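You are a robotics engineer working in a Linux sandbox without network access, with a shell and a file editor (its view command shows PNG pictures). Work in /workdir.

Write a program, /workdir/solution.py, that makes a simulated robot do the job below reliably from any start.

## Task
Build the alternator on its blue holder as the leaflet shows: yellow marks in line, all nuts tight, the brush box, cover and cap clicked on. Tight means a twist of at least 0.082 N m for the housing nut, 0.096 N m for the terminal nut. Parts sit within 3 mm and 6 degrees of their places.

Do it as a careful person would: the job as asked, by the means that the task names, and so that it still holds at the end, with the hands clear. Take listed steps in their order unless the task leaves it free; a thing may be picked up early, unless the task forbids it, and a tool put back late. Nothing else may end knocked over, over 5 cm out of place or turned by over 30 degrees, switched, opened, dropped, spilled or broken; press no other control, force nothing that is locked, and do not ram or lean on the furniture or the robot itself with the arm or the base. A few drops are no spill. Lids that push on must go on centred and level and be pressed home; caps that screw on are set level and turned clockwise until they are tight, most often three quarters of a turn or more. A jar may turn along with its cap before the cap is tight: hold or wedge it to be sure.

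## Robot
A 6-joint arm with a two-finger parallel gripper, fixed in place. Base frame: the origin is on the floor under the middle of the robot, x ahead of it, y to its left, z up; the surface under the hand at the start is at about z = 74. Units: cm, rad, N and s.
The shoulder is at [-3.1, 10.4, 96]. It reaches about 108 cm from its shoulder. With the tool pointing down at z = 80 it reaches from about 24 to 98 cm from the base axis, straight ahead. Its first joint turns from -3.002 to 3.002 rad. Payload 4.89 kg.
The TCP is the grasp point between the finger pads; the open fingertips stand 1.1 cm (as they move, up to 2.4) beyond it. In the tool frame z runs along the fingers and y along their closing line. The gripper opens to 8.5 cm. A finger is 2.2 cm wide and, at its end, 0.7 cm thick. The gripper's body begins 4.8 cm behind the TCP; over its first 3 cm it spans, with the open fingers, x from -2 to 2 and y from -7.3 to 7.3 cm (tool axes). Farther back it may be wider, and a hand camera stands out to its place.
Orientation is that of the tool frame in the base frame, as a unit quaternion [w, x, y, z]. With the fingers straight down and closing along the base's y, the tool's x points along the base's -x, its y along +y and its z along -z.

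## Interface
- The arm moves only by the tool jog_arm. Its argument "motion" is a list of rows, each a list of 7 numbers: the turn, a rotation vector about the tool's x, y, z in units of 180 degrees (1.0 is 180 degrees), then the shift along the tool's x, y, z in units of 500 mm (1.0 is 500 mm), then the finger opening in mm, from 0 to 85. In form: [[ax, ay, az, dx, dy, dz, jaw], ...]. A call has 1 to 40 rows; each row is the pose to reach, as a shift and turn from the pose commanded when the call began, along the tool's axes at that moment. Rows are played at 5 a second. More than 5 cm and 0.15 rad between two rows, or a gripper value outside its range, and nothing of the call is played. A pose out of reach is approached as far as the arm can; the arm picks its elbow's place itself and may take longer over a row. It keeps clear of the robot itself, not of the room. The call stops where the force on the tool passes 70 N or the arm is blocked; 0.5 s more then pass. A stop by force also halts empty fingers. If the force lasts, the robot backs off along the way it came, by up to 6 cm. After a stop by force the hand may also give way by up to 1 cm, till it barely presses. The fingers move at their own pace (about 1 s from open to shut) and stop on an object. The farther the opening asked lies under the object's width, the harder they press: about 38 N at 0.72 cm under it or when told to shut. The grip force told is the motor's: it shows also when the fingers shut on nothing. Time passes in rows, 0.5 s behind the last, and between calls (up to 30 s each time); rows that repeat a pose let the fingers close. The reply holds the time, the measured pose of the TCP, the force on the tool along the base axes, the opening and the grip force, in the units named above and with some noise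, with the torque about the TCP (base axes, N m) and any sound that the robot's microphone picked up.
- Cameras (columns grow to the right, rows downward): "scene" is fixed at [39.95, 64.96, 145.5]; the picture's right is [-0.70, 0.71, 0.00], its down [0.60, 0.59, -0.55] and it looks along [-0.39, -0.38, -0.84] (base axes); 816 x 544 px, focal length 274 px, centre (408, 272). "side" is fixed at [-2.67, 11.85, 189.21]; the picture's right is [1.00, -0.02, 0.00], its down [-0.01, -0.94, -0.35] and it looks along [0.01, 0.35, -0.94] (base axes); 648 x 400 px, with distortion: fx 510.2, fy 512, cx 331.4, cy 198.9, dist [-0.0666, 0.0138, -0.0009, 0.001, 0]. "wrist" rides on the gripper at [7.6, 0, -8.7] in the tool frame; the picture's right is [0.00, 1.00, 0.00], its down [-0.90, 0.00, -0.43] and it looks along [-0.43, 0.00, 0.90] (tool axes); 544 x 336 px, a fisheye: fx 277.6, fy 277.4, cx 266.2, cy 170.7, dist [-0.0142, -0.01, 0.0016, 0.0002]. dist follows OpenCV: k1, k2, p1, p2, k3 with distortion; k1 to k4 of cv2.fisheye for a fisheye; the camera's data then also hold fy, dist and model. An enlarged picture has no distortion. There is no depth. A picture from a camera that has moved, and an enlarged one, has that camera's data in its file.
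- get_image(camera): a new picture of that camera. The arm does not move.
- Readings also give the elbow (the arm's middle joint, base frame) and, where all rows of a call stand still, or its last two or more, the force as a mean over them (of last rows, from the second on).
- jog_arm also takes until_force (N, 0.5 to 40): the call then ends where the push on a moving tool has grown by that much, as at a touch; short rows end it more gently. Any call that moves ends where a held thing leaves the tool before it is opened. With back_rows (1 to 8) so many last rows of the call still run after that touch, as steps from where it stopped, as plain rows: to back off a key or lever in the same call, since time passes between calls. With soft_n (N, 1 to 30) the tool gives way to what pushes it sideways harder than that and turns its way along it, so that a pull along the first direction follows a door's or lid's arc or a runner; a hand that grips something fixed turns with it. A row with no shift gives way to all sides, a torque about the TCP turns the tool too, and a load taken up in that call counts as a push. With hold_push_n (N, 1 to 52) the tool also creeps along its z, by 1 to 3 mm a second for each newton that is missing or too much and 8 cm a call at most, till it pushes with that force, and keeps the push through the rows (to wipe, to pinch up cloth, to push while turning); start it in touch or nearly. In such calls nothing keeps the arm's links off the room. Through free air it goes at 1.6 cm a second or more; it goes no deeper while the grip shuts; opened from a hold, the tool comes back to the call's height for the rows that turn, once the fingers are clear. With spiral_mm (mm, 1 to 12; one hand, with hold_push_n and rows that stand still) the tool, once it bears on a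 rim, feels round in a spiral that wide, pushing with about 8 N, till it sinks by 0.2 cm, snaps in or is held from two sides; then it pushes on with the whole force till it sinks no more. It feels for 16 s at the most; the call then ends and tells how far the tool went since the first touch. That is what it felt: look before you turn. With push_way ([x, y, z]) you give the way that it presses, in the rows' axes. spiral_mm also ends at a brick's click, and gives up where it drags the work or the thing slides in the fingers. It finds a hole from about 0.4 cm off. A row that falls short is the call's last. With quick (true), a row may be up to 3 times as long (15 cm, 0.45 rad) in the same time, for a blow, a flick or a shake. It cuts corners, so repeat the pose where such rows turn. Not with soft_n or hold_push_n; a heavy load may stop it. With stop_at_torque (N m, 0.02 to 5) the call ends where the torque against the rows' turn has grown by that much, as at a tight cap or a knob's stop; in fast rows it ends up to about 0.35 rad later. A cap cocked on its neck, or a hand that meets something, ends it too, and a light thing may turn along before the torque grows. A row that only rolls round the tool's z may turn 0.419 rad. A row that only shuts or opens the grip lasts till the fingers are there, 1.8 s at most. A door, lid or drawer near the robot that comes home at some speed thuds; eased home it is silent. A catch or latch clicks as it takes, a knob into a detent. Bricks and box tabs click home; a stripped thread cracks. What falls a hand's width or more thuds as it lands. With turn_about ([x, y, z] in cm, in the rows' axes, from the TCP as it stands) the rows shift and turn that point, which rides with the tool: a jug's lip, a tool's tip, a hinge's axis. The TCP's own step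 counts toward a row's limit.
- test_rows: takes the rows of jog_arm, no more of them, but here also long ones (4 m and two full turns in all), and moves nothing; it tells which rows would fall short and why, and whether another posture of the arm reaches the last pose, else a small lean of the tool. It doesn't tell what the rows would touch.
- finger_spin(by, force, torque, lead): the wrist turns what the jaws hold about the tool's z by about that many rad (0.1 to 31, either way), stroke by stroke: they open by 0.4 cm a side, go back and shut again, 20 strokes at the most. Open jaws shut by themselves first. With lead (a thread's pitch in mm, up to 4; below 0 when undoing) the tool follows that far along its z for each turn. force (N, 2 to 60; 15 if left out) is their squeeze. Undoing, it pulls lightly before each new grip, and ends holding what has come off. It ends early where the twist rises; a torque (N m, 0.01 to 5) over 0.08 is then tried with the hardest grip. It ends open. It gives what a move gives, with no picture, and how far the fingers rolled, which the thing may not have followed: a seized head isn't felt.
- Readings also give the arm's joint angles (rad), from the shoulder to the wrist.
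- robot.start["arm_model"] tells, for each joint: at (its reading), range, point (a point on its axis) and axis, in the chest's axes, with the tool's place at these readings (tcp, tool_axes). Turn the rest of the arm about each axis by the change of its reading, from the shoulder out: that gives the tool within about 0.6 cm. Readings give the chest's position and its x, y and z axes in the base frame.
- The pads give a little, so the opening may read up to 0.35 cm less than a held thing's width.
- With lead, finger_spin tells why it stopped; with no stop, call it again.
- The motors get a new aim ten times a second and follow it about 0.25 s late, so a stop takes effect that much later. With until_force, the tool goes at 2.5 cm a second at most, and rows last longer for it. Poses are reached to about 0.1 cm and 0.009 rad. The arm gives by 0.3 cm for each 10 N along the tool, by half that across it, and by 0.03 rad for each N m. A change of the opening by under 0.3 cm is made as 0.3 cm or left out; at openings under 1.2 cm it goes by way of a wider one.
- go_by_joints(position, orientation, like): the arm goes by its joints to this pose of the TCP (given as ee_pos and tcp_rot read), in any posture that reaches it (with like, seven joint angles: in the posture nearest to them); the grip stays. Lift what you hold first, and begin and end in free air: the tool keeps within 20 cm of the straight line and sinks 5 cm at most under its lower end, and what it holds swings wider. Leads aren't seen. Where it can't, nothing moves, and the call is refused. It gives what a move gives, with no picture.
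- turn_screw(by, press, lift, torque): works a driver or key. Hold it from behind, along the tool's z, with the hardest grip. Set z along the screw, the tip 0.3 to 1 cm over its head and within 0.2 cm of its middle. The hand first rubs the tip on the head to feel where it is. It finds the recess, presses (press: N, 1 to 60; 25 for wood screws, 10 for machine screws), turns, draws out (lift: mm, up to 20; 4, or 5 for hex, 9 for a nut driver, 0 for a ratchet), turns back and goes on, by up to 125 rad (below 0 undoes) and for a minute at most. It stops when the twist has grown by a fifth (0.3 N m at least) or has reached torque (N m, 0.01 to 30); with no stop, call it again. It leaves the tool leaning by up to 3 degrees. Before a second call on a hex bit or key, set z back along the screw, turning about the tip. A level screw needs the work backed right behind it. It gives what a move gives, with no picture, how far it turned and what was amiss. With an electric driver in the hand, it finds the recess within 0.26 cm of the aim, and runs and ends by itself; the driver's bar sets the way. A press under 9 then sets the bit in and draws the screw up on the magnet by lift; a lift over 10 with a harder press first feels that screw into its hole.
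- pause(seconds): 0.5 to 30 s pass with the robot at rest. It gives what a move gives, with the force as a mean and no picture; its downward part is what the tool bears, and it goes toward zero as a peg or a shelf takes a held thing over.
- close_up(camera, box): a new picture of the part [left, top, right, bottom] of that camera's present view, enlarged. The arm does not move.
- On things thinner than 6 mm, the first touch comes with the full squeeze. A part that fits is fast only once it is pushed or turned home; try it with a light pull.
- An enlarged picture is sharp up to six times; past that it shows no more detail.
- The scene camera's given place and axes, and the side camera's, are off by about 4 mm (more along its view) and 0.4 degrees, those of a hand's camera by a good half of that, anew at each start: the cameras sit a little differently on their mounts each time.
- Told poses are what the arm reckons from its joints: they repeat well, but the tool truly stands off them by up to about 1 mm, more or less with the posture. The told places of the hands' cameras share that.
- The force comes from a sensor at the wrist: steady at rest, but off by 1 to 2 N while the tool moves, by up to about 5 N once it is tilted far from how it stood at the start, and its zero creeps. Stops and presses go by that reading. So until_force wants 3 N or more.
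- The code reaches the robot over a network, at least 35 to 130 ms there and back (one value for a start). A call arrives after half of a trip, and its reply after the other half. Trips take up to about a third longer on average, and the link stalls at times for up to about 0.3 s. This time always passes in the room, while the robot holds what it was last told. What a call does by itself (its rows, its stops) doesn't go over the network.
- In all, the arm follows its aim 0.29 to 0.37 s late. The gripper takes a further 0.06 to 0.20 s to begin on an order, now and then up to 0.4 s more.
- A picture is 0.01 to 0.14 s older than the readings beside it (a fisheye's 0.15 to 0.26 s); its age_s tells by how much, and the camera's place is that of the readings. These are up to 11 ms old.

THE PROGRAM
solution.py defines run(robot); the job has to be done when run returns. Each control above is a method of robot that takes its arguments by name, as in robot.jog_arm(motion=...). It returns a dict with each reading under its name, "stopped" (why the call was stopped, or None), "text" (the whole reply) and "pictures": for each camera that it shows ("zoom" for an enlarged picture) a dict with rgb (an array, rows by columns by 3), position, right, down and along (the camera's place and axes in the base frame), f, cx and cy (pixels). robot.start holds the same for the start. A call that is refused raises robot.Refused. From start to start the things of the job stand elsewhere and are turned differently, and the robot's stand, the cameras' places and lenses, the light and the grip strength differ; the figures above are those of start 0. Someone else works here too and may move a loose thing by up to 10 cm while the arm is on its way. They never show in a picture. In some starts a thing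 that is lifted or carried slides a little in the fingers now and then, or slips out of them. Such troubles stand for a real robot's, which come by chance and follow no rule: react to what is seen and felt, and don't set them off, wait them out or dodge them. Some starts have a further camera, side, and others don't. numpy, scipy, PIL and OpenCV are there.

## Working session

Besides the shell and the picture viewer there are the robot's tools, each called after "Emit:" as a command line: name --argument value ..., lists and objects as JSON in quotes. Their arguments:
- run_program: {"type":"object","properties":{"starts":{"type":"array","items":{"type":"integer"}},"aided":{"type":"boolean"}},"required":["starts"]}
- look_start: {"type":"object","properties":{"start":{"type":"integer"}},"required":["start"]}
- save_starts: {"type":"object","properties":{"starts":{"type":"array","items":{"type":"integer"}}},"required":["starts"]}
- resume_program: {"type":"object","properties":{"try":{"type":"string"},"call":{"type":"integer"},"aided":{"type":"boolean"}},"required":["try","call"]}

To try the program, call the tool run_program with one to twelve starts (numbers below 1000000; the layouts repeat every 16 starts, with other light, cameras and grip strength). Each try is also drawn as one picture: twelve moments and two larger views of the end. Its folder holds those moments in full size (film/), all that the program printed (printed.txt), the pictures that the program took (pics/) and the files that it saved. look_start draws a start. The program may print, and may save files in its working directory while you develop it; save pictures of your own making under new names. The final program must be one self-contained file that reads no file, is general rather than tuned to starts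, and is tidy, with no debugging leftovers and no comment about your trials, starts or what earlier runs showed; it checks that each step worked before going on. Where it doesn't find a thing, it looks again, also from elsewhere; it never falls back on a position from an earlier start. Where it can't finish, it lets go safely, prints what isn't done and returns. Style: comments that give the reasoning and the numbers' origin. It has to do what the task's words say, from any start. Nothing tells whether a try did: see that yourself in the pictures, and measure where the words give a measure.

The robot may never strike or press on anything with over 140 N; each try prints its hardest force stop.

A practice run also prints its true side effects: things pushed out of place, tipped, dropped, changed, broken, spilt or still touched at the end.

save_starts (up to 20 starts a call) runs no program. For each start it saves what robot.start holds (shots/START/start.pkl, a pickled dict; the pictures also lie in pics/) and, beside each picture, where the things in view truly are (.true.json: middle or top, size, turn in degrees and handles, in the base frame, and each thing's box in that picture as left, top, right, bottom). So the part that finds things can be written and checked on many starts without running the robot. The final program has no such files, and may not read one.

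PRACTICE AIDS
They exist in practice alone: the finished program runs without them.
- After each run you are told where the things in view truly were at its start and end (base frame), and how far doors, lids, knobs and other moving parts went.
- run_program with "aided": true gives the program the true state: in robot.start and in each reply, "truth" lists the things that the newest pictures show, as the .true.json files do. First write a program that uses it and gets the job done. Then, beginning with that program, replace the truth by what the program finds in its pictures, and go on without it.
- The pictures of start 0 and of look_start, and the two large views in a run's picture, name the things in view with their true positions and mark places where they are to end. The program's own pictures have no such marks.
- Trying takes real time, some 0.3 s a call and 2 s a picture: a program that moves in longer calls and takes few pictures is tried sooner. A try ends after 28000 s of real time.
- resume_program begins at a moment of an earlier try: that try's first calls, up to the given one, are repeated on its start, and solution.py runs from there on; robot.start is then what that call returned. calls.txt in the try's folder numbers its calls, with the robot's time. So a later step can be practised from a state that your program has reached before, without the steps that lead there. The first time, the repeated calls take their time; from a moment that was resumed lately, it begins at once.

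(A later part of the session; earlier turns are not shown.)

Emit:
run_program --starts '[72,73,74,75,76,77,78,79]' --aided true

```text
start 72: the program ran to its end; ended at 481 s after 262 calls; force stops 0; side effects: none; picture: runs/046_start72/film.png
truly, at the start (base frame, cm): drive end housing middle [42.8, 14.5, 78.9], turned -118.0 degrees; large bearing middle [51.6, -39.1, 74.5], turned 8.0 degrees; wound stator middle [56.5, 33.2, 76.2], turned -67.0 degrees; small rotor middle [51.1, -3.3, 80.9], turned 19.0 degrees; small bearing middle [50.4, -50.5, 74.4], turned 145.0 degrees; bearing sleeve middle [55.8, -31.9, 74.5], turned 100.0 degrees; slip ring housing middle [65.6, 16.4, 79.0], turned -91.0 degrees; small rectifier middle [64.2, -31.8, 75.0], turned 96.0 degrees; blue regulator middle [50.3, -29.0, 75.0], turned -46.0 degrees; terminal bush middle [38.2, -49.7, 75.2], turned 71.0 degrees; housing nut middle [53.9, -23.5, 74.5], turned 9.0 degrees; housing nut middle [75.7, -37.6, 74.5], turned 12.0 degrees; housing nut middle [57.2, -44.5, 74.5], turned -9.0 degrees; housing nut middle [46.7, -13.7, 74.5], turned 145.0 degrees; brush box middle [42.8, -47.7, 75.0], turned 6.0 degrees; end cover middle [81.7, -47.6, 76.3], turned -28.0 degrees
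truly, at the end (base frame, cm): drive end housing middle [61.7, -12.8, 82.5], turned -90.0 degrees; large bearing middle [61.7, -12.5, 78.6], turned 36.0 degrees; wound stator middle [61.6, -12.5, 82.4], turned -113.0 degrees; small rotor middle [36.8, 32.5, 80.9], turned 71.0 degrees; small bearing middle [50.4, -50.5, 74.4], turned 145.0 degrees; bearing sleeve middle [55.8, -31.9, 74.5], turned 100.0 degrees; slip ring housing middle [65.6, 16.4, 79.0], turned -91.0 degrees; small rectifier middle [64.2, -31.8, 75.0], turned 96.0 degrees; blue regulator middle [50.3, -29.0, 75.0], turned -46.0 degrees; terminal bush middle [38.2, -49.7, 75.2], turned 71.0 degrees; housing nut middle [53.9, -23.5, 74.5], turned 9.0 degrees; housing nut middle [75.7, -37.6, 74.5], turned 12.0 degrees; housing nut middle [57.2, -44.5, 74.5], turned -9.0 degrees; housing nut middle [46.7, -13.7, 74.5], turned 145.0 degrees; brush box middle [42.8, -47.7, 75.0], turned 6.0 degrees; end cover middle [81.7, -47.6, 76.3], turned -28.0 degrees
Done: drive end housing.
Trying again: dropped on purpose.
Done: large bearing.
Trying again: dropped on purpose.
Trying again: the fingers cannot get at what seems to be the stator.
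Trying again: the fingers cannot get at what seems to be the stator.
Stopped, as the stator was not found.

start 73: the program ran to its end; ended at 2250 s after 1417 calls; force stops 0; side effects: none; picture: runs/046_start73/film.png
truly, at the start (base frame, cm): drive end housing middle [45.9, 14.4, 78.9], turned 10.0 degrees; large bearing middle [48.0, -2.9, 74.5], turned 64.0 degrees; wound stator middle [42.8, 46.4, 76.2], turned -58.0 degrees; small rotor middle [69.2, 4.9, 80.9], turned -163.0 degrees; small bearing middle [31.6, -17.8, 74.4], turned -130.0 degrees; bearing sleeve middle [54.2, -7.4, 74.5], turned 102.0 degrees; slip ring housing middle [76.7, 43.6, 79.0], turned -45.0 degrees; small rectifier middle [70.3, -13.0, 75.0], turned -90.0 degrees; blue regulator middle [50.6, -27.5, 75.0], turned 14.0 degrees; terminal bush middle [67.6, -39.9, 75.2], turned 99.0 degrees; housing nut middle [33.4, 2.8, 74.5], turned 141.0 degrees; housing nut middle [61.1, -14.5, 74.5], turned 51.0 degrees; housing nut middle [43.6, -10.6, 74.5], turned 40.0 degrees; housing nut middle [60.1, -34.4, 74.5], turned -129.0 degrees; brush box middle [51.0, 3.3, 75.0], turned -158.0 degrees; end cover middle [79.1, -31.0, 76.3], turned 44.0 degrees
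truly, at the end (base frame, cm): drive end housing middle [61.7, 7.3, 82.5], turned -90.0 degrees; large bearing middle [61.7, 7.6, 78.6], turned 82.0 degrees; wound stator middle [61.7, 7.6, 81.8], turned -104.0 degrees; small rotor middle [61.7, 7.6, 81.9], turned -165.0 degrees; small bearing middle [61.7, 7.6, 85.0], turned -86.0 degrees; bearing sleeve middle [61.7, 7.6, 85.0], turned 83.0 degrees; slip ring housing middle [61.7, 7.5, 87.5], turned -90.0 degrees; small rectifier middle [63.0, 7.6, 87.1], turned -89.0 degrees; blue regulator middle [58.1, 7.5, 87.1], turned 90.0 degrees; terminal bush middle [48.6, 1.9, 75.2], turned 69.0 degrees; housing nut middle [33.4, 2.8, 74.5], turned 141.0 degrees; housing nut middle [66.0, 3.2, 87.1], turned -72.0 degrees; housing nut middle [57.9, 12.4, 87.1], turned -63.0 degrees; housing nut middle [60.1, -34.4, 74.5], turned -129.0 degrees; brush box middle [61.0, 7.5, 88.2], turned -91.0 degrees; end cover middle [61.7, 7.5, 88.4], turned -94.0 degrees
Done: drive end housing.
Done: large bearing.
Done: stator.
Done: rotor.
Trying again: dropped on purpose.
Done: small bearing.
Done: sleeve.
Trying again: dropped on purpose.
Done: slip ring housing.
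Trying again: dropped on purpose.
Trying again: the housing nut is not where it was.
Trying again: dropped on purpose.
Done: housing nut.
Trying again: dropped on purpose.
Done: regulator.
Trying again: dropped on purpose.
Done: rectifier.
Trying again: dropped on purpose.
Done: brush box.
Trying again: dropped on purpose.
Done: cover.
Trying again: dropped on purpose.
Trying again: the bush is not where it was.
Trying again: the bush stopped 1.5 cm short of its seat.
Trying again: the bush stopped 1.4 cm short of its seat.
Trying again: the bush stopped 1.5 cm short of its seat.
Trying again: the bush stopped 1.5 cm short of its seat.
Trying again: the bush stopped 1.4 cm short of its seat.
Trying again: the bush stopped 1.5 cm short of its seat.
Trying again: the bush stopped 1.5 cm short of its seat.
Done: terminal nut.
Trying again: dropped on purpose.
Trying again: the cap stopped 1.0 cm short of its seat.
Done: cap.

start 74: the program ran to its end; ended at 1806 s after 1039 calls; force stops 0; side effects: none; picture: runs/046_start74/film.png
truly, at the start (base frame, cm): drive end housing middle [17.7, 46.8, 78.9], turned 28.0 degrees; large bearing middle [54.5, 35.7, 74.5], turned 78.0 degrees; wound stator middle [5.2, 65.5, 76.2], turned 3.0 degrees; small rotor middle [49.2, 58.7, 80.9], turned 70.0 degrees; small bearing middle [35.6, 61.1, 74.4], turned 170.0 degrees; bearing sleeve middle [37.9, 37.8, 74.5], turned -36.0 degrees; slip ring housing middle [27.8, 81.3, 79.0], turned 116.0 degrees; small rectifier middle [65.1, 42.3, 75.0], turned 136.0 degrees; blue regulator middle [29.8, 35.7, 75.0], turned -171.0 degrees; terminal bush middle [85.7, 28.3, 75.2], turned -107.0 degrees; housing nut middle [72.0, 35.0, 74.5], turned 52.0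 degrees; housing nut middle [73.7, 38.3, 74.5], turned -11.0 degrees; housing nut middle [60.0, 20.5, 74.5], turned -167.0 degrees; housing nut middle [49.4, 21.6, 74.5], turned 59.0 degrees; brush box middle [62.0, 27.5, 75.0], turned -132.0 degrees; end cover middle [56.5, 2.0, 76.3], turned -126.0 degrees
truly, at the end (base frame, cm): drive end housing middle [45.6, 48.7, 82.5], turned -45.0 degrees; large bearing middle [45.3, 48.9, 78.6], turned 110.0 degrees; wound stator middle [45.4, 49.0, 81.8], turned 25.0 degrees; small rotor middle [45.3, 48.9, 81.9], turned 97.0 degrees; small bearing middle [45.3, 49.0, 85.0], turned 168.0 degrees; bearing sleeve middle [45.4, 49.0, 85.0], turned -37.0 degrees; slip ring housing middle [45.4, 48.9, 87.5], turned -44.0 degrees; small rectifier middle [46.2, 49.8, 87.1], turned -44.0 degrees; blue regulator middle [42.9, 46.3, 87.1], turned 137.0 degrees; terminal bush middle [46.8, 45.6, 89.2], turned -83.0 degrees; housing nut middle [39.3, 49.6, 87.1], turned 41.0 degrees; housing nut middle [73.7, 38.3, 74.5], turned -11.0 degrees; housing nut middle [60.0, 20.5, 74.5], turned -167.0 degrees; housing nut middle [51.5, 49.0, 87.1], turned 94.0 degrees; brush box middle [44.9, 48.4, 88.2], turned -45.0 degrees; end cover middle [45.4, 48.9, 88.4], turned -46.0 degrees
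Done: drive end housing.
Done: large bearing.
Trying again: the stator no longer sits as it did in the fingers.
Trying again: the part slipped out of the fingers.
Done: stator.
Trying again: dropped on purpose.
Done: rotor.
Done: small bearing.
Done: sleeve.
Trying again: dropped on purpose.
Done: slip ring housing.
Trying again: dropped on purpose.
Trying again: dropped on purpose.
Done: housing nut.
Trying again: dropped on purpose.
Trying again: the fingers cannot get at what seems to be the regulator.
Trying again: the fingers cannot get at what seems to be the regulator.
Trying again: the fingers cannot get at what seems to be the regulator.
Trying again: the fingers cannot get at what seems to be the regulator.
Done: rectifier.
Done: brush box.
Trying again: dropped on purpose.
Done: cover.
Done: bush.
Trying again: the part slipped out of the fingers.
Trying again: dropped on purpose.
Done: terminal nut.
Trying again: dropped on purpose.
Done: cap.

start 75: the program ran to its end; ended at 2437 s after 1344 calls; force stops 0; side effects: none; picture: runs/046_start75/film.png
truly, at the start (base frame, cm): drive end housing middle [52.3, 11.9, 78.9], turned 83.0 degrees; large bearing middle [52.2, -1.3, 74.5], turned -14.0 degrees; wound stator middle [47.7, 33.3, 76.2], turned 15.0 degrees; small rotor middle [65.8, 15.4, 80.9], turned 8.0 degrees; small bearing middle [49.7, -50.5, 74.4], turned 56.0 degrees; bearing sleeve middle [38.7, -3.8, 74.5], turned -116.0 degrees; slip ring housing middle [70.2, 29.4, 79.0], turned 160.0 degrees; small rectifier middle [70.3, -31.6, 75.0], turned 8.0 degrees; blue regulator middle [53.4, -19.8, 75.0], turned 71.0 degrees; terminal bush middle [49.3, -37.6, 75.2], turned 81.0 degrees; housing nut middle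 [43.2, -11.3, 74.5], turned 102.0 degrees; brush box middle [62.7, -48.7, 75.0], turned -72.0 degrees; end cover middle [78.2, -44.7, 76.3], turned -125.0 degrees; terminal nut middle [60.0, -25.6, 74.4], turned 116.0 degrees; terminal cap middle [63.6, -23.5, 74.7], turned 91.0 degrees
truly, at the end (base frame, cm): drive end housing middle [61.7, -7.8, 82.5], turned -90.0 degrees; large bearing middle [61.7, -7.5, 78.6], turned 23.0 degrees; wound stator middle [61.8, -7.5, 81.8], turned -67.0 degrees; small rotor middle [61.7, -7.5, 81.9], turned 16.0 degrees; small bearing middle [61.7, -7.5, 85.0], turned 102.0 degrees; bearing sleeve middle [61.7, -7.5, 85.0], turned -85.0 degrees; slip ring housing middle [61.7, -7.5, 87.5], turned -89.0 degrees; small rectifier middle [63.0, -7.4, 87.1], turned -88.0 degrees; blue regulator middle [58.1, -7.6, 87.1], turned 91.0 degrees; terminal bush middle [60.5, -10.9, 89.2], turned -170.0 degrees; housing nut middle [62.6, -36.9, 74.5], turned 175.0 degrees; housing nut middle [54.9, -25.8, 74.5], turned -110.0 degrees; housing nut middle [43.2, -11.3, 74.5], turned 102.0 degrees; housing nut middle [74.0, -16.6, 74.6], turned 38.0 degrees; brush box middle [61.0, -7.5, 88.2], turned -89.0 degrees; end cover middle [61.7, -7.5, 88.4], turned -89.0 degrees
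Done: drive end housing.
Trying again: dropped on purpose.
Done: large bearing.
Trying again: the part slipped out of the fingers.
Done: stator.
Trying again: dropped on purpose.
Done: rotor.
Done: small bearing.
Done: sleeve.
Trying again: dropped on purpose.
Done: slip ring housing.
Trying again: dropped on purpose.
Trying again: the fingers cannot get at what seems to be the housing nut.
Trying again: the fingers cannot get at what seems to be the housing nut.
Trying again: the fingers cannot get at what seems to be the housing nut.
Trying again: the housing nut is not where it was.
Trying again: the housing nut is not where it was.
Trying again: the housing nut is not where it was.
Trying again: the housing nut is not where it was.
Trying again: the housing nut is not where it was.
Trying again: dropped on purpose.
Done: regulator.
Trying again: dropped on purpose.
Done: rectifier.
Trying again: dropped on purpose.
Done: brush box.
Trying again: dropped on purpose.
Done: cover.
Trying again: the part slipped out of the fingers.
Done: bush.
Done: terminal nut.
Trying again: dropped on purpose.
Trying again: the fingers cannot get at what seems to be the cap.
Trying again: the fingers cannot get at what seems to be the cap.
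Trying again: the fingers cannot get at what seems to be the cap.
Trying again: the fingers cannot get at what seems to be the cap.
Trying again: the fingers cannot get at what seems to be the cap.

start 76: the program ran to its end; ended at 1628 s after 890 calls; force stops 0; side effects: none; picture: runs/046_start76/film.png
truly, at the start (base frame, cm): drive end housing middle [44.6, 23.7, 78.9], turned -3.0 degrees; large bearing middle [66.4, 7.5, 74.5], turned -110.0 degrees; wound stator middle [35.8, 78.4, 76.2], turned -154.0 degrees; small rotor middle [29.2, 57.4, 80.9], turned 112.0 degrees; small bearing middle [66.3, 19.6, 74.4], turned 119.0 degrees; bearing sleeve middle [78.8, 3.1, 74.5], turned -38.0 degrees; slip ring housing middle [34.3, 42.6, 79.0], turned 58.0 degrees; small rectifier middle [73.6, 32.4, 75.0], turned -90.0 degrees; blue regulator middle [63.6, 24.9, 75.0], turned -114.0 degrees; terminal bush middle [73.6, 1.2, 75.2], turned -155.0 degrees; housing nut middle [57.4, 49.7, 74.5], turned -144.0 degrees; housing nut middle [61.0, 46.1, 74.5], turned 67.0 degrees; housing nut middle [65.3, 14.2, 74.5], turned -90.0 degrees; housing nut middle [83.4, 30.4, 74.5], turned 65.0 degrees; brush box middle [73.9, 15.6, 75.0], turned -168.0 degrees; end cover middle [91.9, 20.4, 76.3], turned 126.0 degrees
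truly, at the end (base frame, cm): drive end housing middle [56.2, 38.2, 82.5], turned -45.0 degrees; large bearing middle [56.0, 38.3, 78.6], turned -82.0 degrees; wound stator middle [56.0, 38.4, 81.8], turned 160.0 degrees; small rotor middle [56.0, 38.3, 81.9], turned 89.0 degrees; small bearing middle [56.0, 38.3, 85.0], turned 135.0 degrees; bearing sleeve middle [56.0, 38.3, 85.0], turned 37.0 degrees; slip ring housing middle [56.0, 38.4, 87.5], turned -44.0 degrees; small rectifier middle [56.9, 39.3, 87.1], turned -44.0 degrees; blue regulator middle [53.4, 35.8, 87.1], turned -44.0 degrees; terminal bush middle [57.4, 35.1, 89.2], turned -115.0 degrees; housing nut middle [62.1, 38.4, 87.1], turned -159.0 degrees; housing nut middle [40.6, 65.2, 74.5], turned 89.0 degrees; housing nut middle [49.9, 39.1, 87.1], turned 87.0 degrees; housing nut middle [83.4, 30.4, 74.5], turned 65.0 degrees; brush box middle [55.5, 37.9, 88.2], turned -47.0 degrees; end cover middle [56.0, 38.4, 88.4], turned -44.0 degrees
Done: drive end housing.
Trying again: dropped on purpose.
Trying again: the part slipped out of the fingers.
Done: large bearing.
Done: stator.
Trying again: dropped on purpose.
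Done: rotor.
Done: small bearing.
Trying again: dropped on purpose.
Done: sleeve.
Trying again: dropped on purpose.
Done: slip ring housing.
Trying again: dropped on purpose.
Trying again: dropped on purpose.
Done: housing nut.
Trying again: dropped on purpose.
Done: regulator.
Trying again: dropped on purpose.
Done: rectifier.
Trying again: dropped on purpose.
Done: brush box.
Trying again: dropped on purpose.
Trying again: the part slipped out of the fingers.
Trying again: the part slipped out of the fingers.
Done: cover.
Trying again: dropped on purpose.
Done: bush.
Trying again: dropped on purpose.
Done: terminal nut.
Trying again: dropped on purpose.
Done: cap.

start 77: the program ran to its end; ended at 1968 s after 1176 calls; force stops 0; side effects: none; picture: runs/046_start77/film.png
truly, at the start (base frame, cm): drive end housing middle [24.0, 65.4, 78.9], turned 85.0 degrees; large bearing middle [33.2, 42.7, 74.5], turned -147.0 degrees; wound stator middle [1.7, 69.9, 76.2], turned 108.0 degrees; small rotor middle [42.1, 49.3, 80.9], turned 137.0 degrees; small bearing middle [93.9, 41.7, 74.4], turned -98.0 degrees; bearing sleeve middle [26.9, 47.5, 74.5], turned 22.0 degrees; slip ring housing middle [37.4, 86.5, 79.0], turned 116.0 degrees; small rectifier middle [65.9, 42.7, 75.0], turned -154.0 degrees; blue regulator middle [49.8, 16.4, 75.0], turned -3.0 degrees; terminal bush middle [52.9, 34.3, 75.2], turned -63.0 degrees; housing nut middle [56.5, 62.3, 74.5], turned 158.0 degrees; housing nut middle [76.6, 21.0, 74.5], turned 153.0 degrees; housing nut middle [56.8, 45.2, 74.5], turned 142.0 degrees; housing nut middle [58.6, 27.2, 74.5], turned 61.0 degrees; brush box middle [47.7, 37.4, 75.0], turned 97.0 degrees; end cover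 middle [80.1, 38.8, 76.3], turned -62.0 degrees
truly, at the end (base frame, cm): drive end housing middle [49.1, 52.2, 82.5], turned -45.0 degrees; large bearing middle [48.9, 52.4, 78.6], turned -144.0 degrees; wound stator middle [48.9, 52.4, 81.8], turned 72.0 degrees; small rotor middle [48.9, 52.4, 81.9], turned 141.0 degrees; small bearing middle [48.9, 52.4, 85.0], turned -65.0 degrees; bearing sleeve middle [48.9, 52.4, 85.0], turned 7.0 degrees; slip ring housing middle [48.9, 52.4, 87.5], turned -45.0 degrees; small rectifier middle [49.8, 53.2, 87.1], turned -45.0 degrees; blue regulator middle [46.3, 49.8, 87.1], turned -46.0 degrees; terminal bush middle [45.9, 36.8, 75.2], turned -32.0 degrees; housing nut middle [55.1, 52.4, 87.1], turned 154.0 degrees; housing nut middle [76.6, 21.0, 74.5], turned 153.0 degrees; housing nut middle [42.8, 53.2, 87.1], turned 161.0 degrees; housing nut middle [58.6, 27.2, 74.5], turned 61.0 degrees; brush box middle [48.4, 51.9, 88.2], turned -46.0 degrees; end cover middle [48.9, 52.4, 88.4], turned -49.0 degrees
Trying again: the fingers touched something at the housing nut.
Trying again: dropped on purpose.
Done: drive end housing.
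Done: large bearing.
Done: stator.
Done: rotor.
Trying again: dropped on purpose.
Done: small bearing.
Trying again: dropped on purpose.
Done: sleeve.
Trying again: dropped on purpose.
Done: slip ring housing.
Trying again: dropped on purpose.
Done: housing nut.
Trying again: dropped on purpose.
Done: regulator.
Trying again: dropped on purpose.
Done: rectifier.
Trying again: dropped on purpose.
Done: brush box.
Trying again: dropped on purpose.
Done: cover.
Trying again: dropped on purpose.
Trying again: the bush stopped 1.6 cm short of its seat.
Trying again: the bush stopped 1.5 cm short of its seat.
Trying again: the bush stopped 1.5 cm short of its seat.
Trying again: the bush stopped 1.5 cm short of its seat.
Trying again: the bush stopped 1.5 cm short of its seat.
Trying again: the bush stopped 1.5 cm short of its seat.
Trying again: the bush stopped 1.5 cm short of its seat.
Trying again: the bush stopped 1.6 cm short of its seat.
Trying again: dropped on purpose.
Done: terminal nut.
Trying again: dropped on purpose.
Done: cap.

start 78: the program ran to its end; ended at 491 s after 255 calls; force stops 0; side effects: none; picture: runs/046_start78/film.png
truly, at the start (base frame, cm): drive end housing middle [41.7, 25.0, 78.9], turned -132.0 degrees; large bearing middle [69.2, 49.5, 74.5], turned 97.0 degrees; wound stator middle [42.2, 72.9, 76.2], turned -18.0 degrees; small rotor middle [54.2, 53.0, 80.9], turned 179.0 degrees; small bearing middle [56.1, 5.6, 74.4], turned -137.0 degrees; bearing sleeve middle [54.3, 11.1, 74.5], turned -30.0 degrees; slip ring housing middle [37.8, 43.7, 79.0], turned -158.0 degrees; small rectifier middle [70.9, 24.4, 75.0], turned -115.0 degrees; blue regulator middle [79.7, 11.7, 75.0], turned 74.0 degrees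; terminal bush middle [92.7, 38.7, 75.2], turned 143.0 degrees; housing nut middle [47.8, 39.1, 74.5], turned 89.0 degrees; housing nut middle [68.5, -1.4, 74.5], turned 141.0 degrees; housing nut middle [72.4, 7.6, 74.5], turned 91.0 degrees; housing nut middle [54.1, 28.4, 74.5], turned -99.0 degrees; brush box middle [86.5, 13.9, 75.0], turned 75.0 degrees; end cover middle [102.3, 28.5, 76.3], turned 140.0 degrees
truly, at the end (base frame, cm): drive end housing middle [59.7, 41.9, 82.8], turned -45.0 degrees; large bearing middle [59.5, 41.9, 78.9], turned 53.0 degrees; wound stator middle [58.4, 49.7, 81.1], turned -61.0 degrees; small rotor middle [27.1, 60.4, 80.9], turned -157.0 degrees; small bearing middle [56.1, 5.6, 74.4], turned -137.0 degrees; bearing sleeve middle [54.3, 11.1, 74.5], turned -30.0 degrees; slip ring housing middle [37.8, 43.7, 79.0], turned -158.0 degrees; small rectifier middle [70.9, 24.4, 75.0], turned -115.0 degrees; blue regulator middle [79.7, 11.7, 75.0], turned 74.0 degrees; terminal bush middle [92.7, 38.7, 75.2], turned 143.0 degrees; housing nut middle [47.8, 39.1, 74.5], turned 89.0 degrees; housing nut middle [68.5, -1.4, 74.5], turned 141.0 degrees; housing nut middle [72.4, 7.6, 74.5], turned 91.0 degrees; housing nut middle [54.1, 28.4, 74.5], turned -99.0 degrees; brush box middle [86.5, 13.9, 75.0], turned 75.0 degrees; end cover middle [102.3, 28.5, 76.3], turned 140.0 degrees
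Done: drive end housing.
Trying again: dropped on purpose.
Trying again: the fingers did not get the large bearing.
Trying again: the fingers did not get the large bearing.
Done: large bearing.
Trying again: dropped on purpose.
Stopped, as the stator was not found.

start 79: the program ran to its end; ended at 1593 s after 902 calls; force stops 0; side effects: none; picture: runs/046_start79/film.png
truly, at the start (base frame, cm): drive end housing middle [36.4, 42.1, 78.9], turned -46.0 degrees; large bearing middle [46.1, 8.1, 74.5], turned -145.0 degrees; wound stator middle [19.0, 71.6, 76.2], turned 81.0 degrees; small rotor middle [20.4, 48.3, 80.9], turned 77.0 degrees; small bearing middle [50.6, 28.3, 74.4], turned -115.0 degrees; bearing sleeve middle [62.1, 41.3, 74.5], turned -43.0 degrees; slip ring housing middle [34.9, 84.8, 79.0], turned 13.0 degrees; small rectifier middle [40.6, 17.8, 75.0], turned 174.0 degrees; blue regulator middle [70.6, 12.1, 75.0], turned -83.0 degrees; terminal bush middle [59.6, -1.1, 75.2], turned -19.0 degrees; housing nut middle [67.4, 42.8, 74.5], turned 123.0 degrees; housing nut middle [56.3, 50.4, 74.5], turned 118.0 degrees; housing nut middle [68.0, 28.9, 74.5], turned -6.0 degrees; housing nut middle [68.5, 18.9, 74.5], turned -54.0 degrees; brush box middle [86.0, 54.5, 75.0], turned 13.0 degrees; end cover middle [78.7, 28.1, 76.3], turned -49.0 degrees
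truly, at the end (base frame, cm): drive end housing middle [45.6, 48.7, 82.5], turned -45.0 degrees; large bearing middle [45.4, 48.9, 78.6], turned -85.0 degrees; wound stator middle [45.4, 48.9, 81.8], turned 50.0 degrees; small rotor middle [45.4, 48.9, 81.9], turned 53.0 degrees; small bearing middle [45.5, 48.9, 85.0], turned -100.0 degrees; bearing sleeve middle [45.4, 48.9, 85.0], turned -8.0 degrees; slip ring housing middle [45.4, 48.9, 87.5], turned -44.0 degrees; small rectifier middle [46.3, 49.8, 87.1], turned -44.0 degrees; blue regulator middle [42.8, 46.3, 87.1], turned -43.0 degrees; terminal bush middle [46.8, 45.7, 89.2], turned 40.0 degrees; housing nut middle [39.3, 49.6, 87.1], turned 42.0 degrees; housing nut middle [51.5, 49.0, 87.1], turned 94.0 degrees; housing nut middle [68.0, 28.9, 74.5], turned -6.0 degrees; housing nut middle [68.5, 18.9, 74.5], turned -54.0 degrees; brush box middle [44.9, 48.4, 88.2], turned -43.0 degrees; end cover middle [45.4, 48.9, 88.4], turned -43.0 degrees
Done: drive end housing.
Done: large bearing.
Done: stator.
Trying again: dropped on purpose.
Done: rotor.
Done: small bearing.
Trying again: dropped on purpose.
Done: sleeve.
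Trying again: dropped on purpose.
Done: slip ring housing.
Trying again: the part slipped out of the fingers.
Trying again: dropped on purpose.
Done: housing nut.
Trying again: dropped on purpose.
Done: regulator.
Trying again: dropped on purpose.
Done: rectifier.
Trying again: dropped on purpose.
Done: brush box.
Trying again: dropped on purpose.
Done: cover.
Trying again: dropped on purpose.
Done: bush.
Trying again: dropped on purpose.
Done: terminal nut.
Trying again: dropped on purpose.
Done: cap.
```

```bash
cd /workdir; for s in 73 77; do echo == $s; grep -n -A32 "DROP cover" runs/046_start$s/log.txt | cut -c1-210; done
```

```text
== 73
197:[754 1182s] DROP cover row 25 of 25 at [-0.061  0.043 17.213]
198-[757 1185s] TRUE [([0.0, -0.0, 14.6], 0)]
199-[766 1200s] perch0 cover [61.795  7.541 86.268] -1.635 tilt 0.004 sup 0.88 
200-[772 1240s] levels 0.94 0.0 0.0 [(0.94, np.float64(12.23), 0.0), (0.94, np.float64(12.24), 0.0), (0.94, np.float64(12.21), 0.0)]
201-[772 1240s] perchclose0 cover [61.799  7.538 86.286] -1.636 tilt 0.000 sup 0.94 
202-[777 1253s] SOUND heard: snap
203-[777 1253s] pushed  tips 16.710 F [-4.39 -0.67 27.66] T [0.05 0.   0.01] w 0.0  snap
204-[777 1253s]    over seat 0.28 snap
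205-[785 1262s] CONFIRM cover [-0.01   0.104 12.097] off [ 0.065 -0.06   0.067] tilt 0.005 yaw -0.064 sup [0.892 0.897 0.899 0.586]
206-[791 1270s] look bush [ 67.709 -39.848  73.997] -0.0 tilt 0.000 sup 0.95 
207-[796 1277s] gripped bush 2.07 [-0.7  -0.17  0.27] [ 0.031 -0.013 -0.033] lean -0.4
208-[797 1277s] grip bush [ 67.742 -39.864  73.996] -1.564 tilt 0.006 sup 0.95 d=[-0.014  0.034  0.007] r=[ 0.    -0.006 -0.007]
209-[802 1282s] hand bush [ 69.526 -34.296  77.071] -1.494 tilt 0.008 sup 0.97 d=[0. 0. 0.] r=[0. 0. 0.]
210-[804 1286s] set down bush [ 69.527 -34.175  74.047] -0.024
211-[811 1293s] look bush [ 69.553 -34.19   74.022] 0.0 tilt 0.000 sup 0.93 
212-[814 1300s] gripped bush 2.07 [-1.06 -0.35  0.32] [-0.033 -0.02   0.019] lean 0.0
213-[815 1300s] grip bush [ 69.574 -34.215  74.011] -1.571 tilt 0.003 sup 0.97 d=[-0.025  0.021  0.012] r=[-0.001 -0.002  0.   ]
214-[818 1305s] DROP bush row 0 of 20 at [41.708  7.642  3.455]
215-[821 1307s] TRUE [([41.5, 5.4, 0.9], 77)]
216-[827 1318s] search bush 1.35 (array([ 67.448, -33.989,  74.018]), 3.067312317724932)
217-[830 1326s] look bush [ 67.427 -33.98   74.116] 3.066 tilt 0.000 sup 0.79 
218-[833 1330s] look2_1.4 bush [ 67.434 -34.026  74.065] 3.055 tilt 0.000 sup 0.48 
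219-[839 1340s] search bush 1.35 (array([ 67.423, -34.021,  74.02 ]), 3.0429583675720915)
220-[842 1348s] look bush [ 67.46  -33.956  74.134] 3.058 tilt 0.000 sup 0.82 
221-[845 1351s] look2_1.4 bush [ 67.445 -34.018  74.04 ] 3.055 tilt 0.000 sup 0.61 
222-[850 1358s] look bush [ 67.394 -34.011  74.041] 3.063 tilt 0.000 sup 0.86 
223-[854 1362s] look2_1.4 bush [ 67.448 -34.022  73.957] 3.063 tilt 0.000 sup 0.86 
224-[859 1372s] gripped bush 2.05 [ 0.14 -1.57  0.15] [ 0.01  -0.003 -0.018] lean 0.8
225-[860 1372s] grip bush [ 67.399 -34.067  73.957] 3.058 tilt 0.009 sup 0.94 d=[-0.031  0.048 -0.033] r=[-0.    -0.008  0.006]
226-[863 1377s] hand bush [ 64.327 -33.81   74.294] 3.057 tilt 0.025 sup 0.99 d=[0. 0. 0.] r=[0. 0. 0.]
227-[865 1381s] set down bush [ 64.216 -33.807  74.047] -0.12
228-[872 1389s] look bush [ 64.281 -33.833  74.037] 0.0 tilt 0.000 sup 0.99 
229-[875 1392s] look2_0.0 bush [ 64.257 -33.83   73.944] 0.0 tilt 0.000 sup 0.91 
== 77
185:[709 1144s] DROP cover row 15 of 17 at [-0.003  0.048 20.037]
186-[712 1146s] TRUE [([0.0, 0.0, 14.6], 0)]
187-[721 1161s] perch0 cover [48.993 52.516 86.239] -0.858 tilt 0.004 sup 0.89 
188-[727 1201s] levels 0.89 0.0 0.0 [(0.9, np.float64(12.24), 0.0), (0.87, np.float64(12.26), 0.0), (0.89, np.float64(12.22), 0.0)]
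189-[727 1201s] perchclose0 cover [48.992 52.517 86.236] -0.859 tilt 0.000 sup 0.90 
190-[732 1217s] SOUND heard: snap
191-[732 1217s] pushed  tips 16.700 F [-5.08 -4.34 28.44] T [-0.13  0.17 -0.01] w 0.0  snap
192-[732 1217s]    over seat 0.27 snap
193-[740 1226s] CONFIRM cover [ 0.014  0.04  12.091] off [-0.009 -0.039  0.061] tilt 0.003 yaw -0.010 sup [0.749 0.747 0.75  0.219]
194-[744 1232s] look bush [52.959 34.273 74.004] -0.0 tilt 0.000 sup 0.99 
195-[747 1240s] gripped bush 2.04 [-0.23  0.05  0.66] [ 0.021 -0.033  0.018] lean 0.0
196-[748 1240s] grip bush [52.984 34.296 73.966] -1.31 tilt 0.002 sup 0.98 d=[0.015 0.031 0.037] r=[-0.    -0.001  0.001]
197-[751 1244s] DROP bush row 0 of 11 at [ 15.682 -10.027   3.445]
198-[754 1246s] TRUE [([16.8, -11.1, 0.9], 77)]
199-[761 1258s] search bush 0.0 (array([53.246, 31.859, 74.012]), 5.5215664732868475e-14)
200-[766 1263s] look bush [52.751 32.503 73.998] 0.0 tilt 0.000 sup 0.32 
201-[769 1266s] look2_1.4 bush [53.029 32.718 74.011] 1.615 tilt 0.000 sup 0.58 
202-[774 1270s] look bush [52.996 32.769 73.986] 1.625 tilt 0.000 sup 0.85 
203-[778 1273s] look2_1.4 bush [52.997 32.782 73.989] 1.626 tilt 0.000 sup 0.82 
204-[783 1284s] gripped bush 2.09 [ 0.55 -1.12  0.9 ] [0.006 0.007 0.035] lean 0.6
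205-[784 1284s] grip bush [53.021 32.775 73.987] 1.615 tilt 0.010 sup 0.86 d=[ 0.005 -0.023  0.006] r=[ 0.    -0.007  0.013]
206-[787 1289s] hand bush [53.047 31.625 74.171] 1.617 tilt 0.027 sup 0.92 d=[0. 0. 0.] r=[0. 0. 0.]
207-[789 1293s] set down bush [53.066 31.657 73.997] -0.036
208-[796 1301s] look bush [53.095 31.79  73.985] -0.0 tilt 0.000 sup 0.95 
209-[799 1304s] look2_0.0 bush [53.093 31.795 74.   ] -0.0 tilt 0.000 sup 0.94 
210-[802 1311s] gripped bush 2.09 [-0.14 -0.11  0.8 ] [-0.003 -0.005  0.002] lean 0.0
211-[803 1311s] grip bush [53.137 31.804 73.96 ] 2.094 tilt 0.002 sup 0.92 d=[ 0.013 -0.043  0.04 ] r=[ 0.001 -0.002  0.   ]
212-[807 1317s] hand bush [50.335 49.214 95.173] 1.971 tilt 0.004 sup 0.94 d=[0. 0. 0.] r=[0. 0. 0.]
213-[809 1318s] stud stud [50.378 49.216 92.467] -0.0 tilt 0.000 sup 1.00 d=[-0.03   0.011  0.   ] r=[-0.  0. -0.]
214-[811 1323s] lowered depth 1.520 tips 17.225 F [-0.3 -0.2  1.2] T [ 0.05 -0.08  0.03] w 2.09 stopped in row 14: the force o 
215-[812 1323s] hand bush [50.346 49.243 89.502] 1.972 tilt 0.004 sup 0.95 d=[0. 0. 0.] r=[0. 0. 0.]
216-[813 1330s] spiral depth 1.590 tips 17.285 F [0.34 0.43 8.25] T [ 0.03 -0.05  0.  ] w 2.09 stopped in row 6: it sank and  
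217-[814 1332s] lowered depth 1.580 tips 17.275 F [1.4 2.1 0.5] T [ 0.05 -0.06 -0.01] w 2.09 stopped in row 3: the force on 
```

```bash
cd /workdir && cat src/c_vision.py
```

```text
# ------------------------------------------------------------------------------------------
# Vision: outlines are searched for in a picture, then fitted to its edges
# ------------------------------------------------------------------------------------------

def tip_reach(opening):
    """How far the fingertips stand beyond the TCP.  They swing on links 5.7 cm long."""
    return math.sqrt(5.7 ** 2 - (opening / 2 - 0.55) ** 2) - 3.25


def camera_pose(picture):
    axes = np.array([picture[k] for k in ("right", "down", "along")], float).T
    return Pose(picture["position"], turn(rotvec(axes)))


class View:
    """A picture without distortion, and where the hand was when it was taken."""

    def __init__(self, picture, tool=None, opening=0.0, fix=None):
        self.rgb = np.asarray(picture["rgb"])
        self.f, self.centre = picture["f"], np.array([picture["cx"], picture["cy"]])
        self.told = self.camera = camera_pose(picture)
        self.tool, self.opening = tool, opening
        if fix:
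            self.correct(fix)
        # The root evens out the contrast of dark and bright parts.
        self.image = cv2.GaussianBlur(np.sqrt(self.rgb.astype(np.float32) / 255), (0, 0), 1.0)

    def correct(self, fix):
        """`fix` shifts and turns the camera from its told place, along the tool's axes."""
        mount = Pose(self.told.p, self.tool.R)
        self.camera = mount @ fix @ mount.inverse() @ self.told

    def project(self, points):
        q = self.camera.into(points)
        return q[..., :2] / np.maximum(q[..., 2:], 1e-3) * self.f + self.centre

    def scale(self, point):
        """Pixels to a cm at that point."""
        return self.f / max(self.camera.into(point)[2], 1.0)

    def shows(self, points, margin=4):
        """Whether points lie in the picture and not behind a finger (2.2 cm wide)."""
        pixels = self.project(points)
        free = ((pixels > margin) & (pixels < np.array(self.rgb.shape[1::-1]) - 1 - margin)).all(-1)
        if self.tool:
            q, eye = self.tool.into(points), self.tool.into(self.camera.p)
            # The sight line crosses the fingers' near and far faces; does it meet one between?
            shares = [(x - q[..., 0]) / np.maximum(eye[0] - q[..., 0], 1e-3) for x in (-1.15, 1.15)]
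            tip = tip_reach(self.opening) + 0.05
            below = (q[..., 2] - tip) / np.maximum(q[..., 2] - eye[2], 1e-3)
            first, last = np.maximum(np.maximum(shares[0], below), 0), shares[1]
            ends = [q + share[..., None] * (eye - q) for share in (first, last)]
            aside = [np.abs(end[..., 1]) - self.opening / 2 for end in ends]
            free &= ~((last > first) & (aside[0] > -0.08) & (aside[1] < 0.9 + 0.5 * (tip - ends[1][..., 2])))
        return free

    def sample(self, image, points):
        pixels = self.project(points).astype(np.float32)
        return cv2.remap(image, pixels[..., 0], pixels[..., 1], cv2.INTER_LINEAR,
                         borderMode=cv2.BORDER_REPLICATE)

    def edges(self, points, tangents, window):
        """For each point the nearest strong edge across its tangent: normal, offset, strength."""
        pixels = self.project(points)
        along = self.project(points + 0.01 * tangents) - pixels
        along /= np.linalg.norm(along, axis=1, keepdims=True) + 1e-12
        normals = np.c_[-along[:, 1], along[:, 0]]
        steps = np.arange(-window - 2, window + 3)
        profile = 0
        for aside in (-1.5, 0.0, 1.5):
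            at = (pixels + aside * along)[:, None] + normals[:, None] * steps[None, :, None]
            at = at.astype(np.float32)
            profile = profile + cv2.remap(self.image, at[..., 0], at[..., 1], cv2.INTER_LINEAR,
                                          borderMode=cv2.BORDER_REPLICATE) / 3
        slope = np.linalg.norm(profile[:, 2:] - profile[:, :-2], axis=2) / 2
        before, here, after = slope[:, :-2], slope[:, 1:-1], slope[:, 2:]
        peaks = here * (here >= before) * (here >= after)
        best = np.argmax(np.sqrt(peaks) * np.exp(-0.5 * (steps[2:-2] / (0.8 * window)) ** 2), axis=1)
        a, b, c, strength = (v[np.arange(len(best)), best] for v in (before, here, after, peaks))
        offset = steps[2:-2][best] + np.clip(0.5 * (a - c) / np.minimum(a - 2 * b + c, -1e-9), -0.5, 0.5)
        # The wood's grain stays under 0.005 a pixel; the parts' edges have 0.02 and more.
        return normals, offset, np.clip((strength - 0.004) / 0.012, 0, 1)


def visible_edges(shape, pose, view):
    points, tangents = shape.seen_from(pose.into(view.camera.p))
    points, tangents = pose.out(points), tangents @ pose.R.T
    free = view.shows(points)
    return points[free], tangents[free], len(free)


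def support(shape, pose, view):
    """The share of the outline in view that lies on an edge of the picture, within 0.3 mm."""
    points, tangents, count = visible_edges(shape, pose, view)
    if len(points) < 0.25 * count:
        return 0.0
    near = max(1.3, 0.03 * view.scale(points.mean(0)))
    _, offset, strength = view.edges(points, tangents, math.ceil(near) + 2)
    share = float(np.mean(strength * (np.abs(offset) < near)))
    if shape in TOPPLED["rotor"]:
        # By their edges its two ends are much alike, but only one has rings redder than the shaft.
        own = pose @ shape.rest
        x, y, _ = own.into(view.camera.p)
        spots = own.out([[0.6 * heading(math.atan2(y, x) + a) + z * UP for z in (10.8, 12.5, 13.25)]
                         for a in (-0.7, -0.35, 0.0, 0.35, 0.7)])
        red, _, blue = np.log(view.sample(view.rgb, spots) + 6.0).T
        shaft, *rings = np.sort(red - blue)[:, -2]      # beside the white gleam that runs along them
        share *= 0.5 + 0.5 * ramp(max(rings) - shaft, 0.35, 0.6)
    return share


def fit(shape, start, views, slack, windows=(0.2, 0.12, 0.07, 0.05, 0.04), axes=np.eye(3), fix=None):
    """Moves the outline onto the edges of the views, by robust least squares.

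    `slack` tells how far the pose may be off: three shifts and three turns along `axes`.  With
    `fix`, the camera's place on the hand is fitted too, and returned with the pose."""
    pivot = shape.points.mean(0)
    slack = np.r_[slack, [0.3] * 3 + [0.006] * 3] if fix else np.array(slack, float)
    slack = np.maximum(slack, 1e-6)
    total, pose = np.zeros(len(slack)), start
    for window in windows:
        rows, misses, weights, scales = [], [], [], []
        for view in views:
            points, tangents, _ = visible_edges(shape, pose, view)
            if len(points) < 5:
                continue
            reach = max(3, round(window * view.scale(points.mean(0))))
            normals, offset, strength = view.edges(points, tangents, reach)
            q = view.camera.into(points)
            grad = view.f / q[:, 2:] * np.c_[normals, -(normals * q[:, :2]).sum(1) / q[:, 2]]
            push = grad @ view.camera.R.T
            row = [push @ axes, np.cross(points - pose.out(pivot), push) @ axes]
            if fix:
                row += [-push @ view.tool.R, -np.cross(points - view.camera.p, push) @ view.tool.R]
            rows.append(np.hstack(row))
            misses.append(offset)
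            weights.append(strength)
            scales.append(np.full(len(offset), max(0.8, reach / 4)))
        if not rows:
            break
        rows, misses = np.vstack(rows), np.concatenate(misses)
        weights, scales = np.concatenate(weights), np.concatenate(scales)
        step = np.zeros(len(slack))
        for _ in range(6):
            # Neighbouring points err together, so each counts as if it were good to 3 pixels.
            w = weights / (1 + ((misses - rows @ step) / scales) ** 2) / 3.0 ** 2
            step = np.linalg.solve(rows.T @ (rows * w[:, None]) + np.diag(slack ** -2),
                                   rows.T @ (w * misses) - total / slack ** 2)
        total += step
        R = turn(axes @ step[3:6]) @ pose.R
        pose = Pose(pose.out(pivot) + axes @ step[:3] - R @ pivot, R)
        if fix:
            fix = fix @ Pose(step[6:9], turn(step[9:]))
            for view in views:
                view.correct(fix)
    return (pose, fix) if fix else pose


def edge_field(view, centre, z, cell, half):
    """The edges of the picture, seen from above in the plane z, as doubled angles."""
    grid = np.arange(-half, half + 1) * cell
    points = np.dstack([*np.meshgrid(centre[0] + grid, centre[1] + grid), np.full((len(grid),) * 2, z)])
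    blur = 0.5 * cell * view.scale([centre[0], centre[1], z])
    image = view.sample(cv2.GaussianBlur(view.image, (0, 0), blur) if blur > 1 else view.image, points)
    gx, gy = (cv2.Sobel(image, cv2.CV_32F, *d, scale=1 / 8) for d in ((1, 0), (0, 1)))
    # Every clear edge counts alike, so that a glint does not outweigh a whole outline.
    weight = view.shows(points, 1) / ((gx * gx + gy * gy).sum(2) + 0.02 ** 2)
    return [cv2.GaussianBlur(np.float32(term.sum(2) * weight), (0, 0), 0.6)
            for term in (gx * gx - gy * gy, 2 * gx * gy)]


def search(shape, view, centre, radius, count=3, leans=(np.eye(3),), yaws=None):
    """The likeliest poses of a shape within `radius` of `centre`: upright, or with those leans."""
    size = np.linalg.norm(shape.points[:, :2], axis=1).max()
    cell = max(0.04 + 0.018 * size, 1.0 / view.scale(centre))
    reach = math.ceil(radius / cell)
    pad = math.ceil((size + 1.2) / cell)
    low, span = yaws or (0.0, shape.period)
    turns = math.ceil(span * size / (2 * cell)) if span else 1
    poses = [Pose(centre, lean @ turn((low + k * span / turns) * UP)) for lean in leans for k in range(turns)]
    base = centre[2] + np.median(shape.points[:, 2])
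    fields, width, eye = {}, 2 * reach + 1, view.camera.p
    scores = np.zeros((len(poses), width, width), np.float32)
    for k, pose in enumerate(poses):
        points, tangents = shape.seen_from(pose.into(eye))
        ends = [pose.out(points), pose.out(points + 0.01 * tangents)]
        # Each point is looked up in the plane nearest to its height, as the camera sees it there.
        layers = base + 1.5 * np.round((ends[0][:, 2] - base) / 1.5)
        ends = [eye + (p - eye) * ((layers - eye[2]) / (p[:, 2] - eye[2]))[:, None] for p in ends]
        angles = 2 * np.arctan2(*(ends[1] - ends[0])[:, 1::-1].T)
        cells = np.clip(np.round((ends[0] - centre)[:, :2] / cell).astype(int), -pad, pad) + pad
        ways = -np.c_[np.cos(angles), np.sin(angles)] / len(points)
        for z, (i, j), way in zip(layers.tolist(), cells.tolist(), ways.tolist()):
            if z not in fields:
                fields[z] = edge_field(view, centre, z, cell, reach + pad)
            for field, share in zip(fields[z], way):
                cv2.scaleAdd(field[j:j + width, i:i + width], share, scores[k], scores[k])
    found = []
    for _ in range(count):
        k, j, i = np.unravel_index(np.argmax(scores), scores.shape)
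        found.append(poses[k].shifted(np.array([i - reach, j - reach, 0]) * cell))
        scores[np.arange(k - 3, k + 4) % len(poses), max(j - 3, 0):j + 4, max(i - 3, 0):i + 4] = -1
    return found


def mean_support(shape, pose, views):
    return float(np.mean([support(shape, pose, view) for view in views]))


def best_of(shape, poses, views):
    """The pose that fits the views best, after its support."""
    return max(((mean_support(shape, pose, views), pose) for pose in poses), key=lambda pair: pair[0])


def find(shape, views, centre, radius):
    """The best fitting level pose near `centre`, with its support."""
    poses = [fit(shape, pose, views, shape.on_bench, (0.3, 0.2, 0.12, 0.07, 0.05, 0.04)[not shape.tilt:])
             for view in views for pose in search(shape, view, centre, radius)]
    return best_of(shape, poses, views)


def fit_held(shape, pose, view):
    """Between the pads a part can shift along them, swing, and turn about the fingers' axis."""
    return fit(shape, pose, [view], (0.1, 0.02, 0.2, 0.005, 0.04, 0.05), axes=view.tool.R)


def find_held(shape, old, view, expected):
    """Like `find`, for a part in the fingers that had the pose `old` and the support `expected`."""
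    # It may slide by 0.5 cm and 0.15 rad any way; a heavy part may sink farther.
    spins = [(0, 0, spin) for spin in (0.0, 0.07, -0.07, 0.14, -0.14) if shape.period or not spin]
    shifts = [(x, 0, z) for x in (0.0, 0.3, -0.3) for z in np.arange(-0.6, 1.7, 0.2)]
    tool, best = view.tool, (support(shape, old, view), old)
    # A turn about its own axis hardly spoils the cover's outline, so such turns are always tried.
    for slides in (([(0, 0, 0)], spins), (shifts, spins + [(0, 0.12, 0), (0, -0.12, 0)])):
        guesses = [tool @ Pose(p, turn(r)) @ tool.inverse() @ old for p, r in itertools.product(*slides)]
        score, pose = best_of(shape, [fit_held(shape, guess, view) for guess in guesses], [view])
        if score > best[0] + 0.06:
            best = score, pose
        if best[0] > 0.9 * expected:
            break
    return best


def find_anyhow(shape, views, last, radius, heights):
    """Poses at any tilt, near the one that a part had before it fell, with its foot between those heights."""
    size = np.linalg.norm(shape.points[:, :2], axis=1).max()
    # Small round parts may stand at any slant; the others lie nearly level, or toppled.
    rings = 2 if shape.tilt or shape.period and size < 4 else 6 if size < 2 else 3
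    unit = min(0.27, 1.2 / shape.size)
    slants = [[turn(k * unit * heading(a)) for a in every(2 * PI / n)]
              for k, n in enumerate((1, 6, 10, 14, 18, 20)[:rings])]
    yaws = (last.yaw - 0.6, 1.2) if size > 4 and shape.period and not shape.tilt else None      # big parts hardly spin
    step, slack, poses = np.clip(3.0 / size, 0.9, 2.4), (0.5, 0.5, 0.5, 0.15, 0.15, 0.2), []
    for z, view, leans in itertools.product(np.arange(heights[0], heights[1] + step, step), views, slants):
        for pose in search(shape, view, np.r_[last.p[:2], z], radius, 2, leans, yaws):
            # One view tells the sight line on which it lies; all of them, how far along that line.
            pose = fit(shape, pose, [view], (0.3, 0.3, 0.1, 0.1, 0.1, 0.1), (0.25, 0.15, 0.08))
            sight = pose.out(shape.middle) - view.camera.p
            poses.append(best_of(shape, [pose.shifted(sight * dz / sight[2])
                                         for dz in np.arange(-0.6 * step, 0.6 * step, 0.12)], views))
    poses = [fit(shape, pose, views, slack) for _, pose in sorted(poses, key=lambda pair: -pair[0])[:10]]
    return sorted(((mean_support(shape, pose, views), pose) for pose in poses), key=lambda pair: -pair[0])
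```

```bash
cd /workdir && grep -A22 "DROP stator" runs/046_start72/log.txt | cut -c1-200; echo; grep -A22 "DROP stator" runs/046_start78/log.txt | cut -c1-200; echo; grep -A30 "DROP regulator" runs/046_start74/log.txt | grep -v "^\[.*levels" | cut -c1-200 | head -24
```

```text
[145 266s] DROP stator row 21 of 21 at [-0.049  0.051 15.028]
[148 269s] TRUE [([0.0, -0.1, 8.4], 16)]
[157 285s] perch0 stator [ 60.969 -12.451  80.181] 0.021 tilt 0.269 sup 0.75 
[163 305s] levels 0.63 0.27 0.0 [(0.34, np.float64(6.1), 0.0), (0.32, np.float64(6.33), 0.0), (0.33, np.float64(5.81), 0.0)]
[163 305s] perchclose0 stator [ 60.957 -12.424  80.213] 0.021 tilt 0.271 sup 0.58 
[172 319s] perch0 stator [ 60.975 -12.434  80.246] 0.024 tilt 0.274 sup 0.73 
[178 335s] levels 0.75 0.27 0.0 [(0.34, np.float64(6.16), 0.0), (0.31, np.float64(6.27), 0.0), (0.34, np.float64(5.8), 0.0)]
[178 335s] perchclose0 stator [ 60.965 -12.438  80.236] 0.024 tilt 0.274 sup 0.70 
[187 349s] perch0 stator [ 62.068 -11.762  80.207] -0.032 tilt 0.433 sup 0.46 
[193 369s] levels 0.36 0.43 0.0 [(0.37, np.float64(6.04), 0.0), (0.29, np.float64(6.23), 0.0), (0.34, np.float64(5.87), 0.0)]
[193 369s] perchclose0 stator [ 61.475 -12.535  80.075] 0.011 tilt 0.000 sup 0.37 
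[197 376s] search stator 0.0 None
[201 382s] search stator 0.0 None
[226 410s] search stator 0.0 None
[252 438s] search stator 0.0 None
[259 456s] FAILED stator the stator was not found

[173 333s] DROP stator row 12 of 18 at [-7.588  3.853 19.45 ]
[176 335s] TRUE [([-6.3, 4.7, 7.0], 40)]
[185 351s] perch0 stator [58.391 48.825 79.392] -0.01 tilt 0.459 sup 0.42 
[191 380s] levels 0.29 0.49 0.0 [(0.25, np.float64(4.94), 0.0), (0.23, np.float64(5.24), 0.0), (0.27, np.float64(4.79), 0.0)]
[191 380s] perchclose0 stator [58.398 49.632 78.859] 0.012 tilt 0.000 sup 0.27 
[194 387s] search stator 0.0 None
[201 396s] search stator 0.0 None
[221 417s] search stator 0.0 None
[240 440s] search stator 0.0 None
[246 456s] perch0 stator [59.502 42.458 78.853] -0.052 tilt 0.245 sup 0.46 
[252 487s] levels 0.29 0.23 0.0 [(0.23, np.float64(4.55), 0.0), (0.24, np.float64(4.73), 0.0), (0.26, np.float64(4.3), 0.0)]
[252 487s] perchclose0 stator [59.446 41.856 78.371] 0.0 tilt 0.000 sup 0.26 
[252 487s] FAILED stator the stator was not found

[506 814s] DROP regulator row 11 of 13 at [ 0.019 -3.682 16.957]
[509 817s] TRUE [([0.1, -3.5, 13.1], 0)]
[518 831s] perch0 regulator [42.889 46.462 86.105] 2.36 tilt 0.101 sup 0.86 
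[524 853s] perchclose0 regulator [42.829 46.435 85.045] 0.789 tilt 0.000 sup 0.81 
[533 868s] perch0 regulator [42.82  46.416 86.019] 2.36 tilt 0.017 sup 0.92 
[539 886s] perchclose0 regulator [42.838 46.408 85.012] 0.784 tilt 0.000 sup 0.82 
[548 901s] perch0 regulator [42.832 46.411 86.1  ] 2.359 tilt 0.010 sup 0.91 
[554 920s] perchclose0 regulator [42.836 46.412 85.106] 0.787 tilt 0.000 sup 0.82 
[563 934s] perch0 regulator [47.439 48.401 75.756] 2.519 tilt 0.311 sup 0.54 
[569 974s] perchclose0 regulator [48.479 47.567 75.354] 2.532 tilt 0.000 sup 0.23 
[572 982s] search regulator 0.0 None
[575 988s] search regulator 0.0 None
[596 1009s] search regulator 0.0 None
[618 1033s] search regulator 0.0 None
[624 1049s] perch0 regulator [42.724 46.656 86.751] 2.354 tilt 0.037 sup 0.73 
[630 1072s] perchclose0 regulator [42.852 46.382 86.314] 2.36 tilt 0.000 sup 0.84 
[639 1087s] perch0 regulator [41.484 45.275 85.527] -2.342 tilt 0.255 sup 0.52 
[645 1127s] perchclose0 regulator [41.804 45.081 84.811] -2.353 tilt 0.000 sup 0.51 
[648 1135s] search regulator 0.0 None
[651 1140s] search regulator 0.0 None
[672 1162s] search regulator 0.0 None
[694 1186s] search regulator 0.0 None
[700 1201s] perch0 regulator [49.396 42.557 74.784] 0.708 tilt 0.280 sup 0.45 
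[706 1242s] perchclose0 regulator [50.021 42.585 74.006] -2.076 tilt 0.000 sup 0.28 
```

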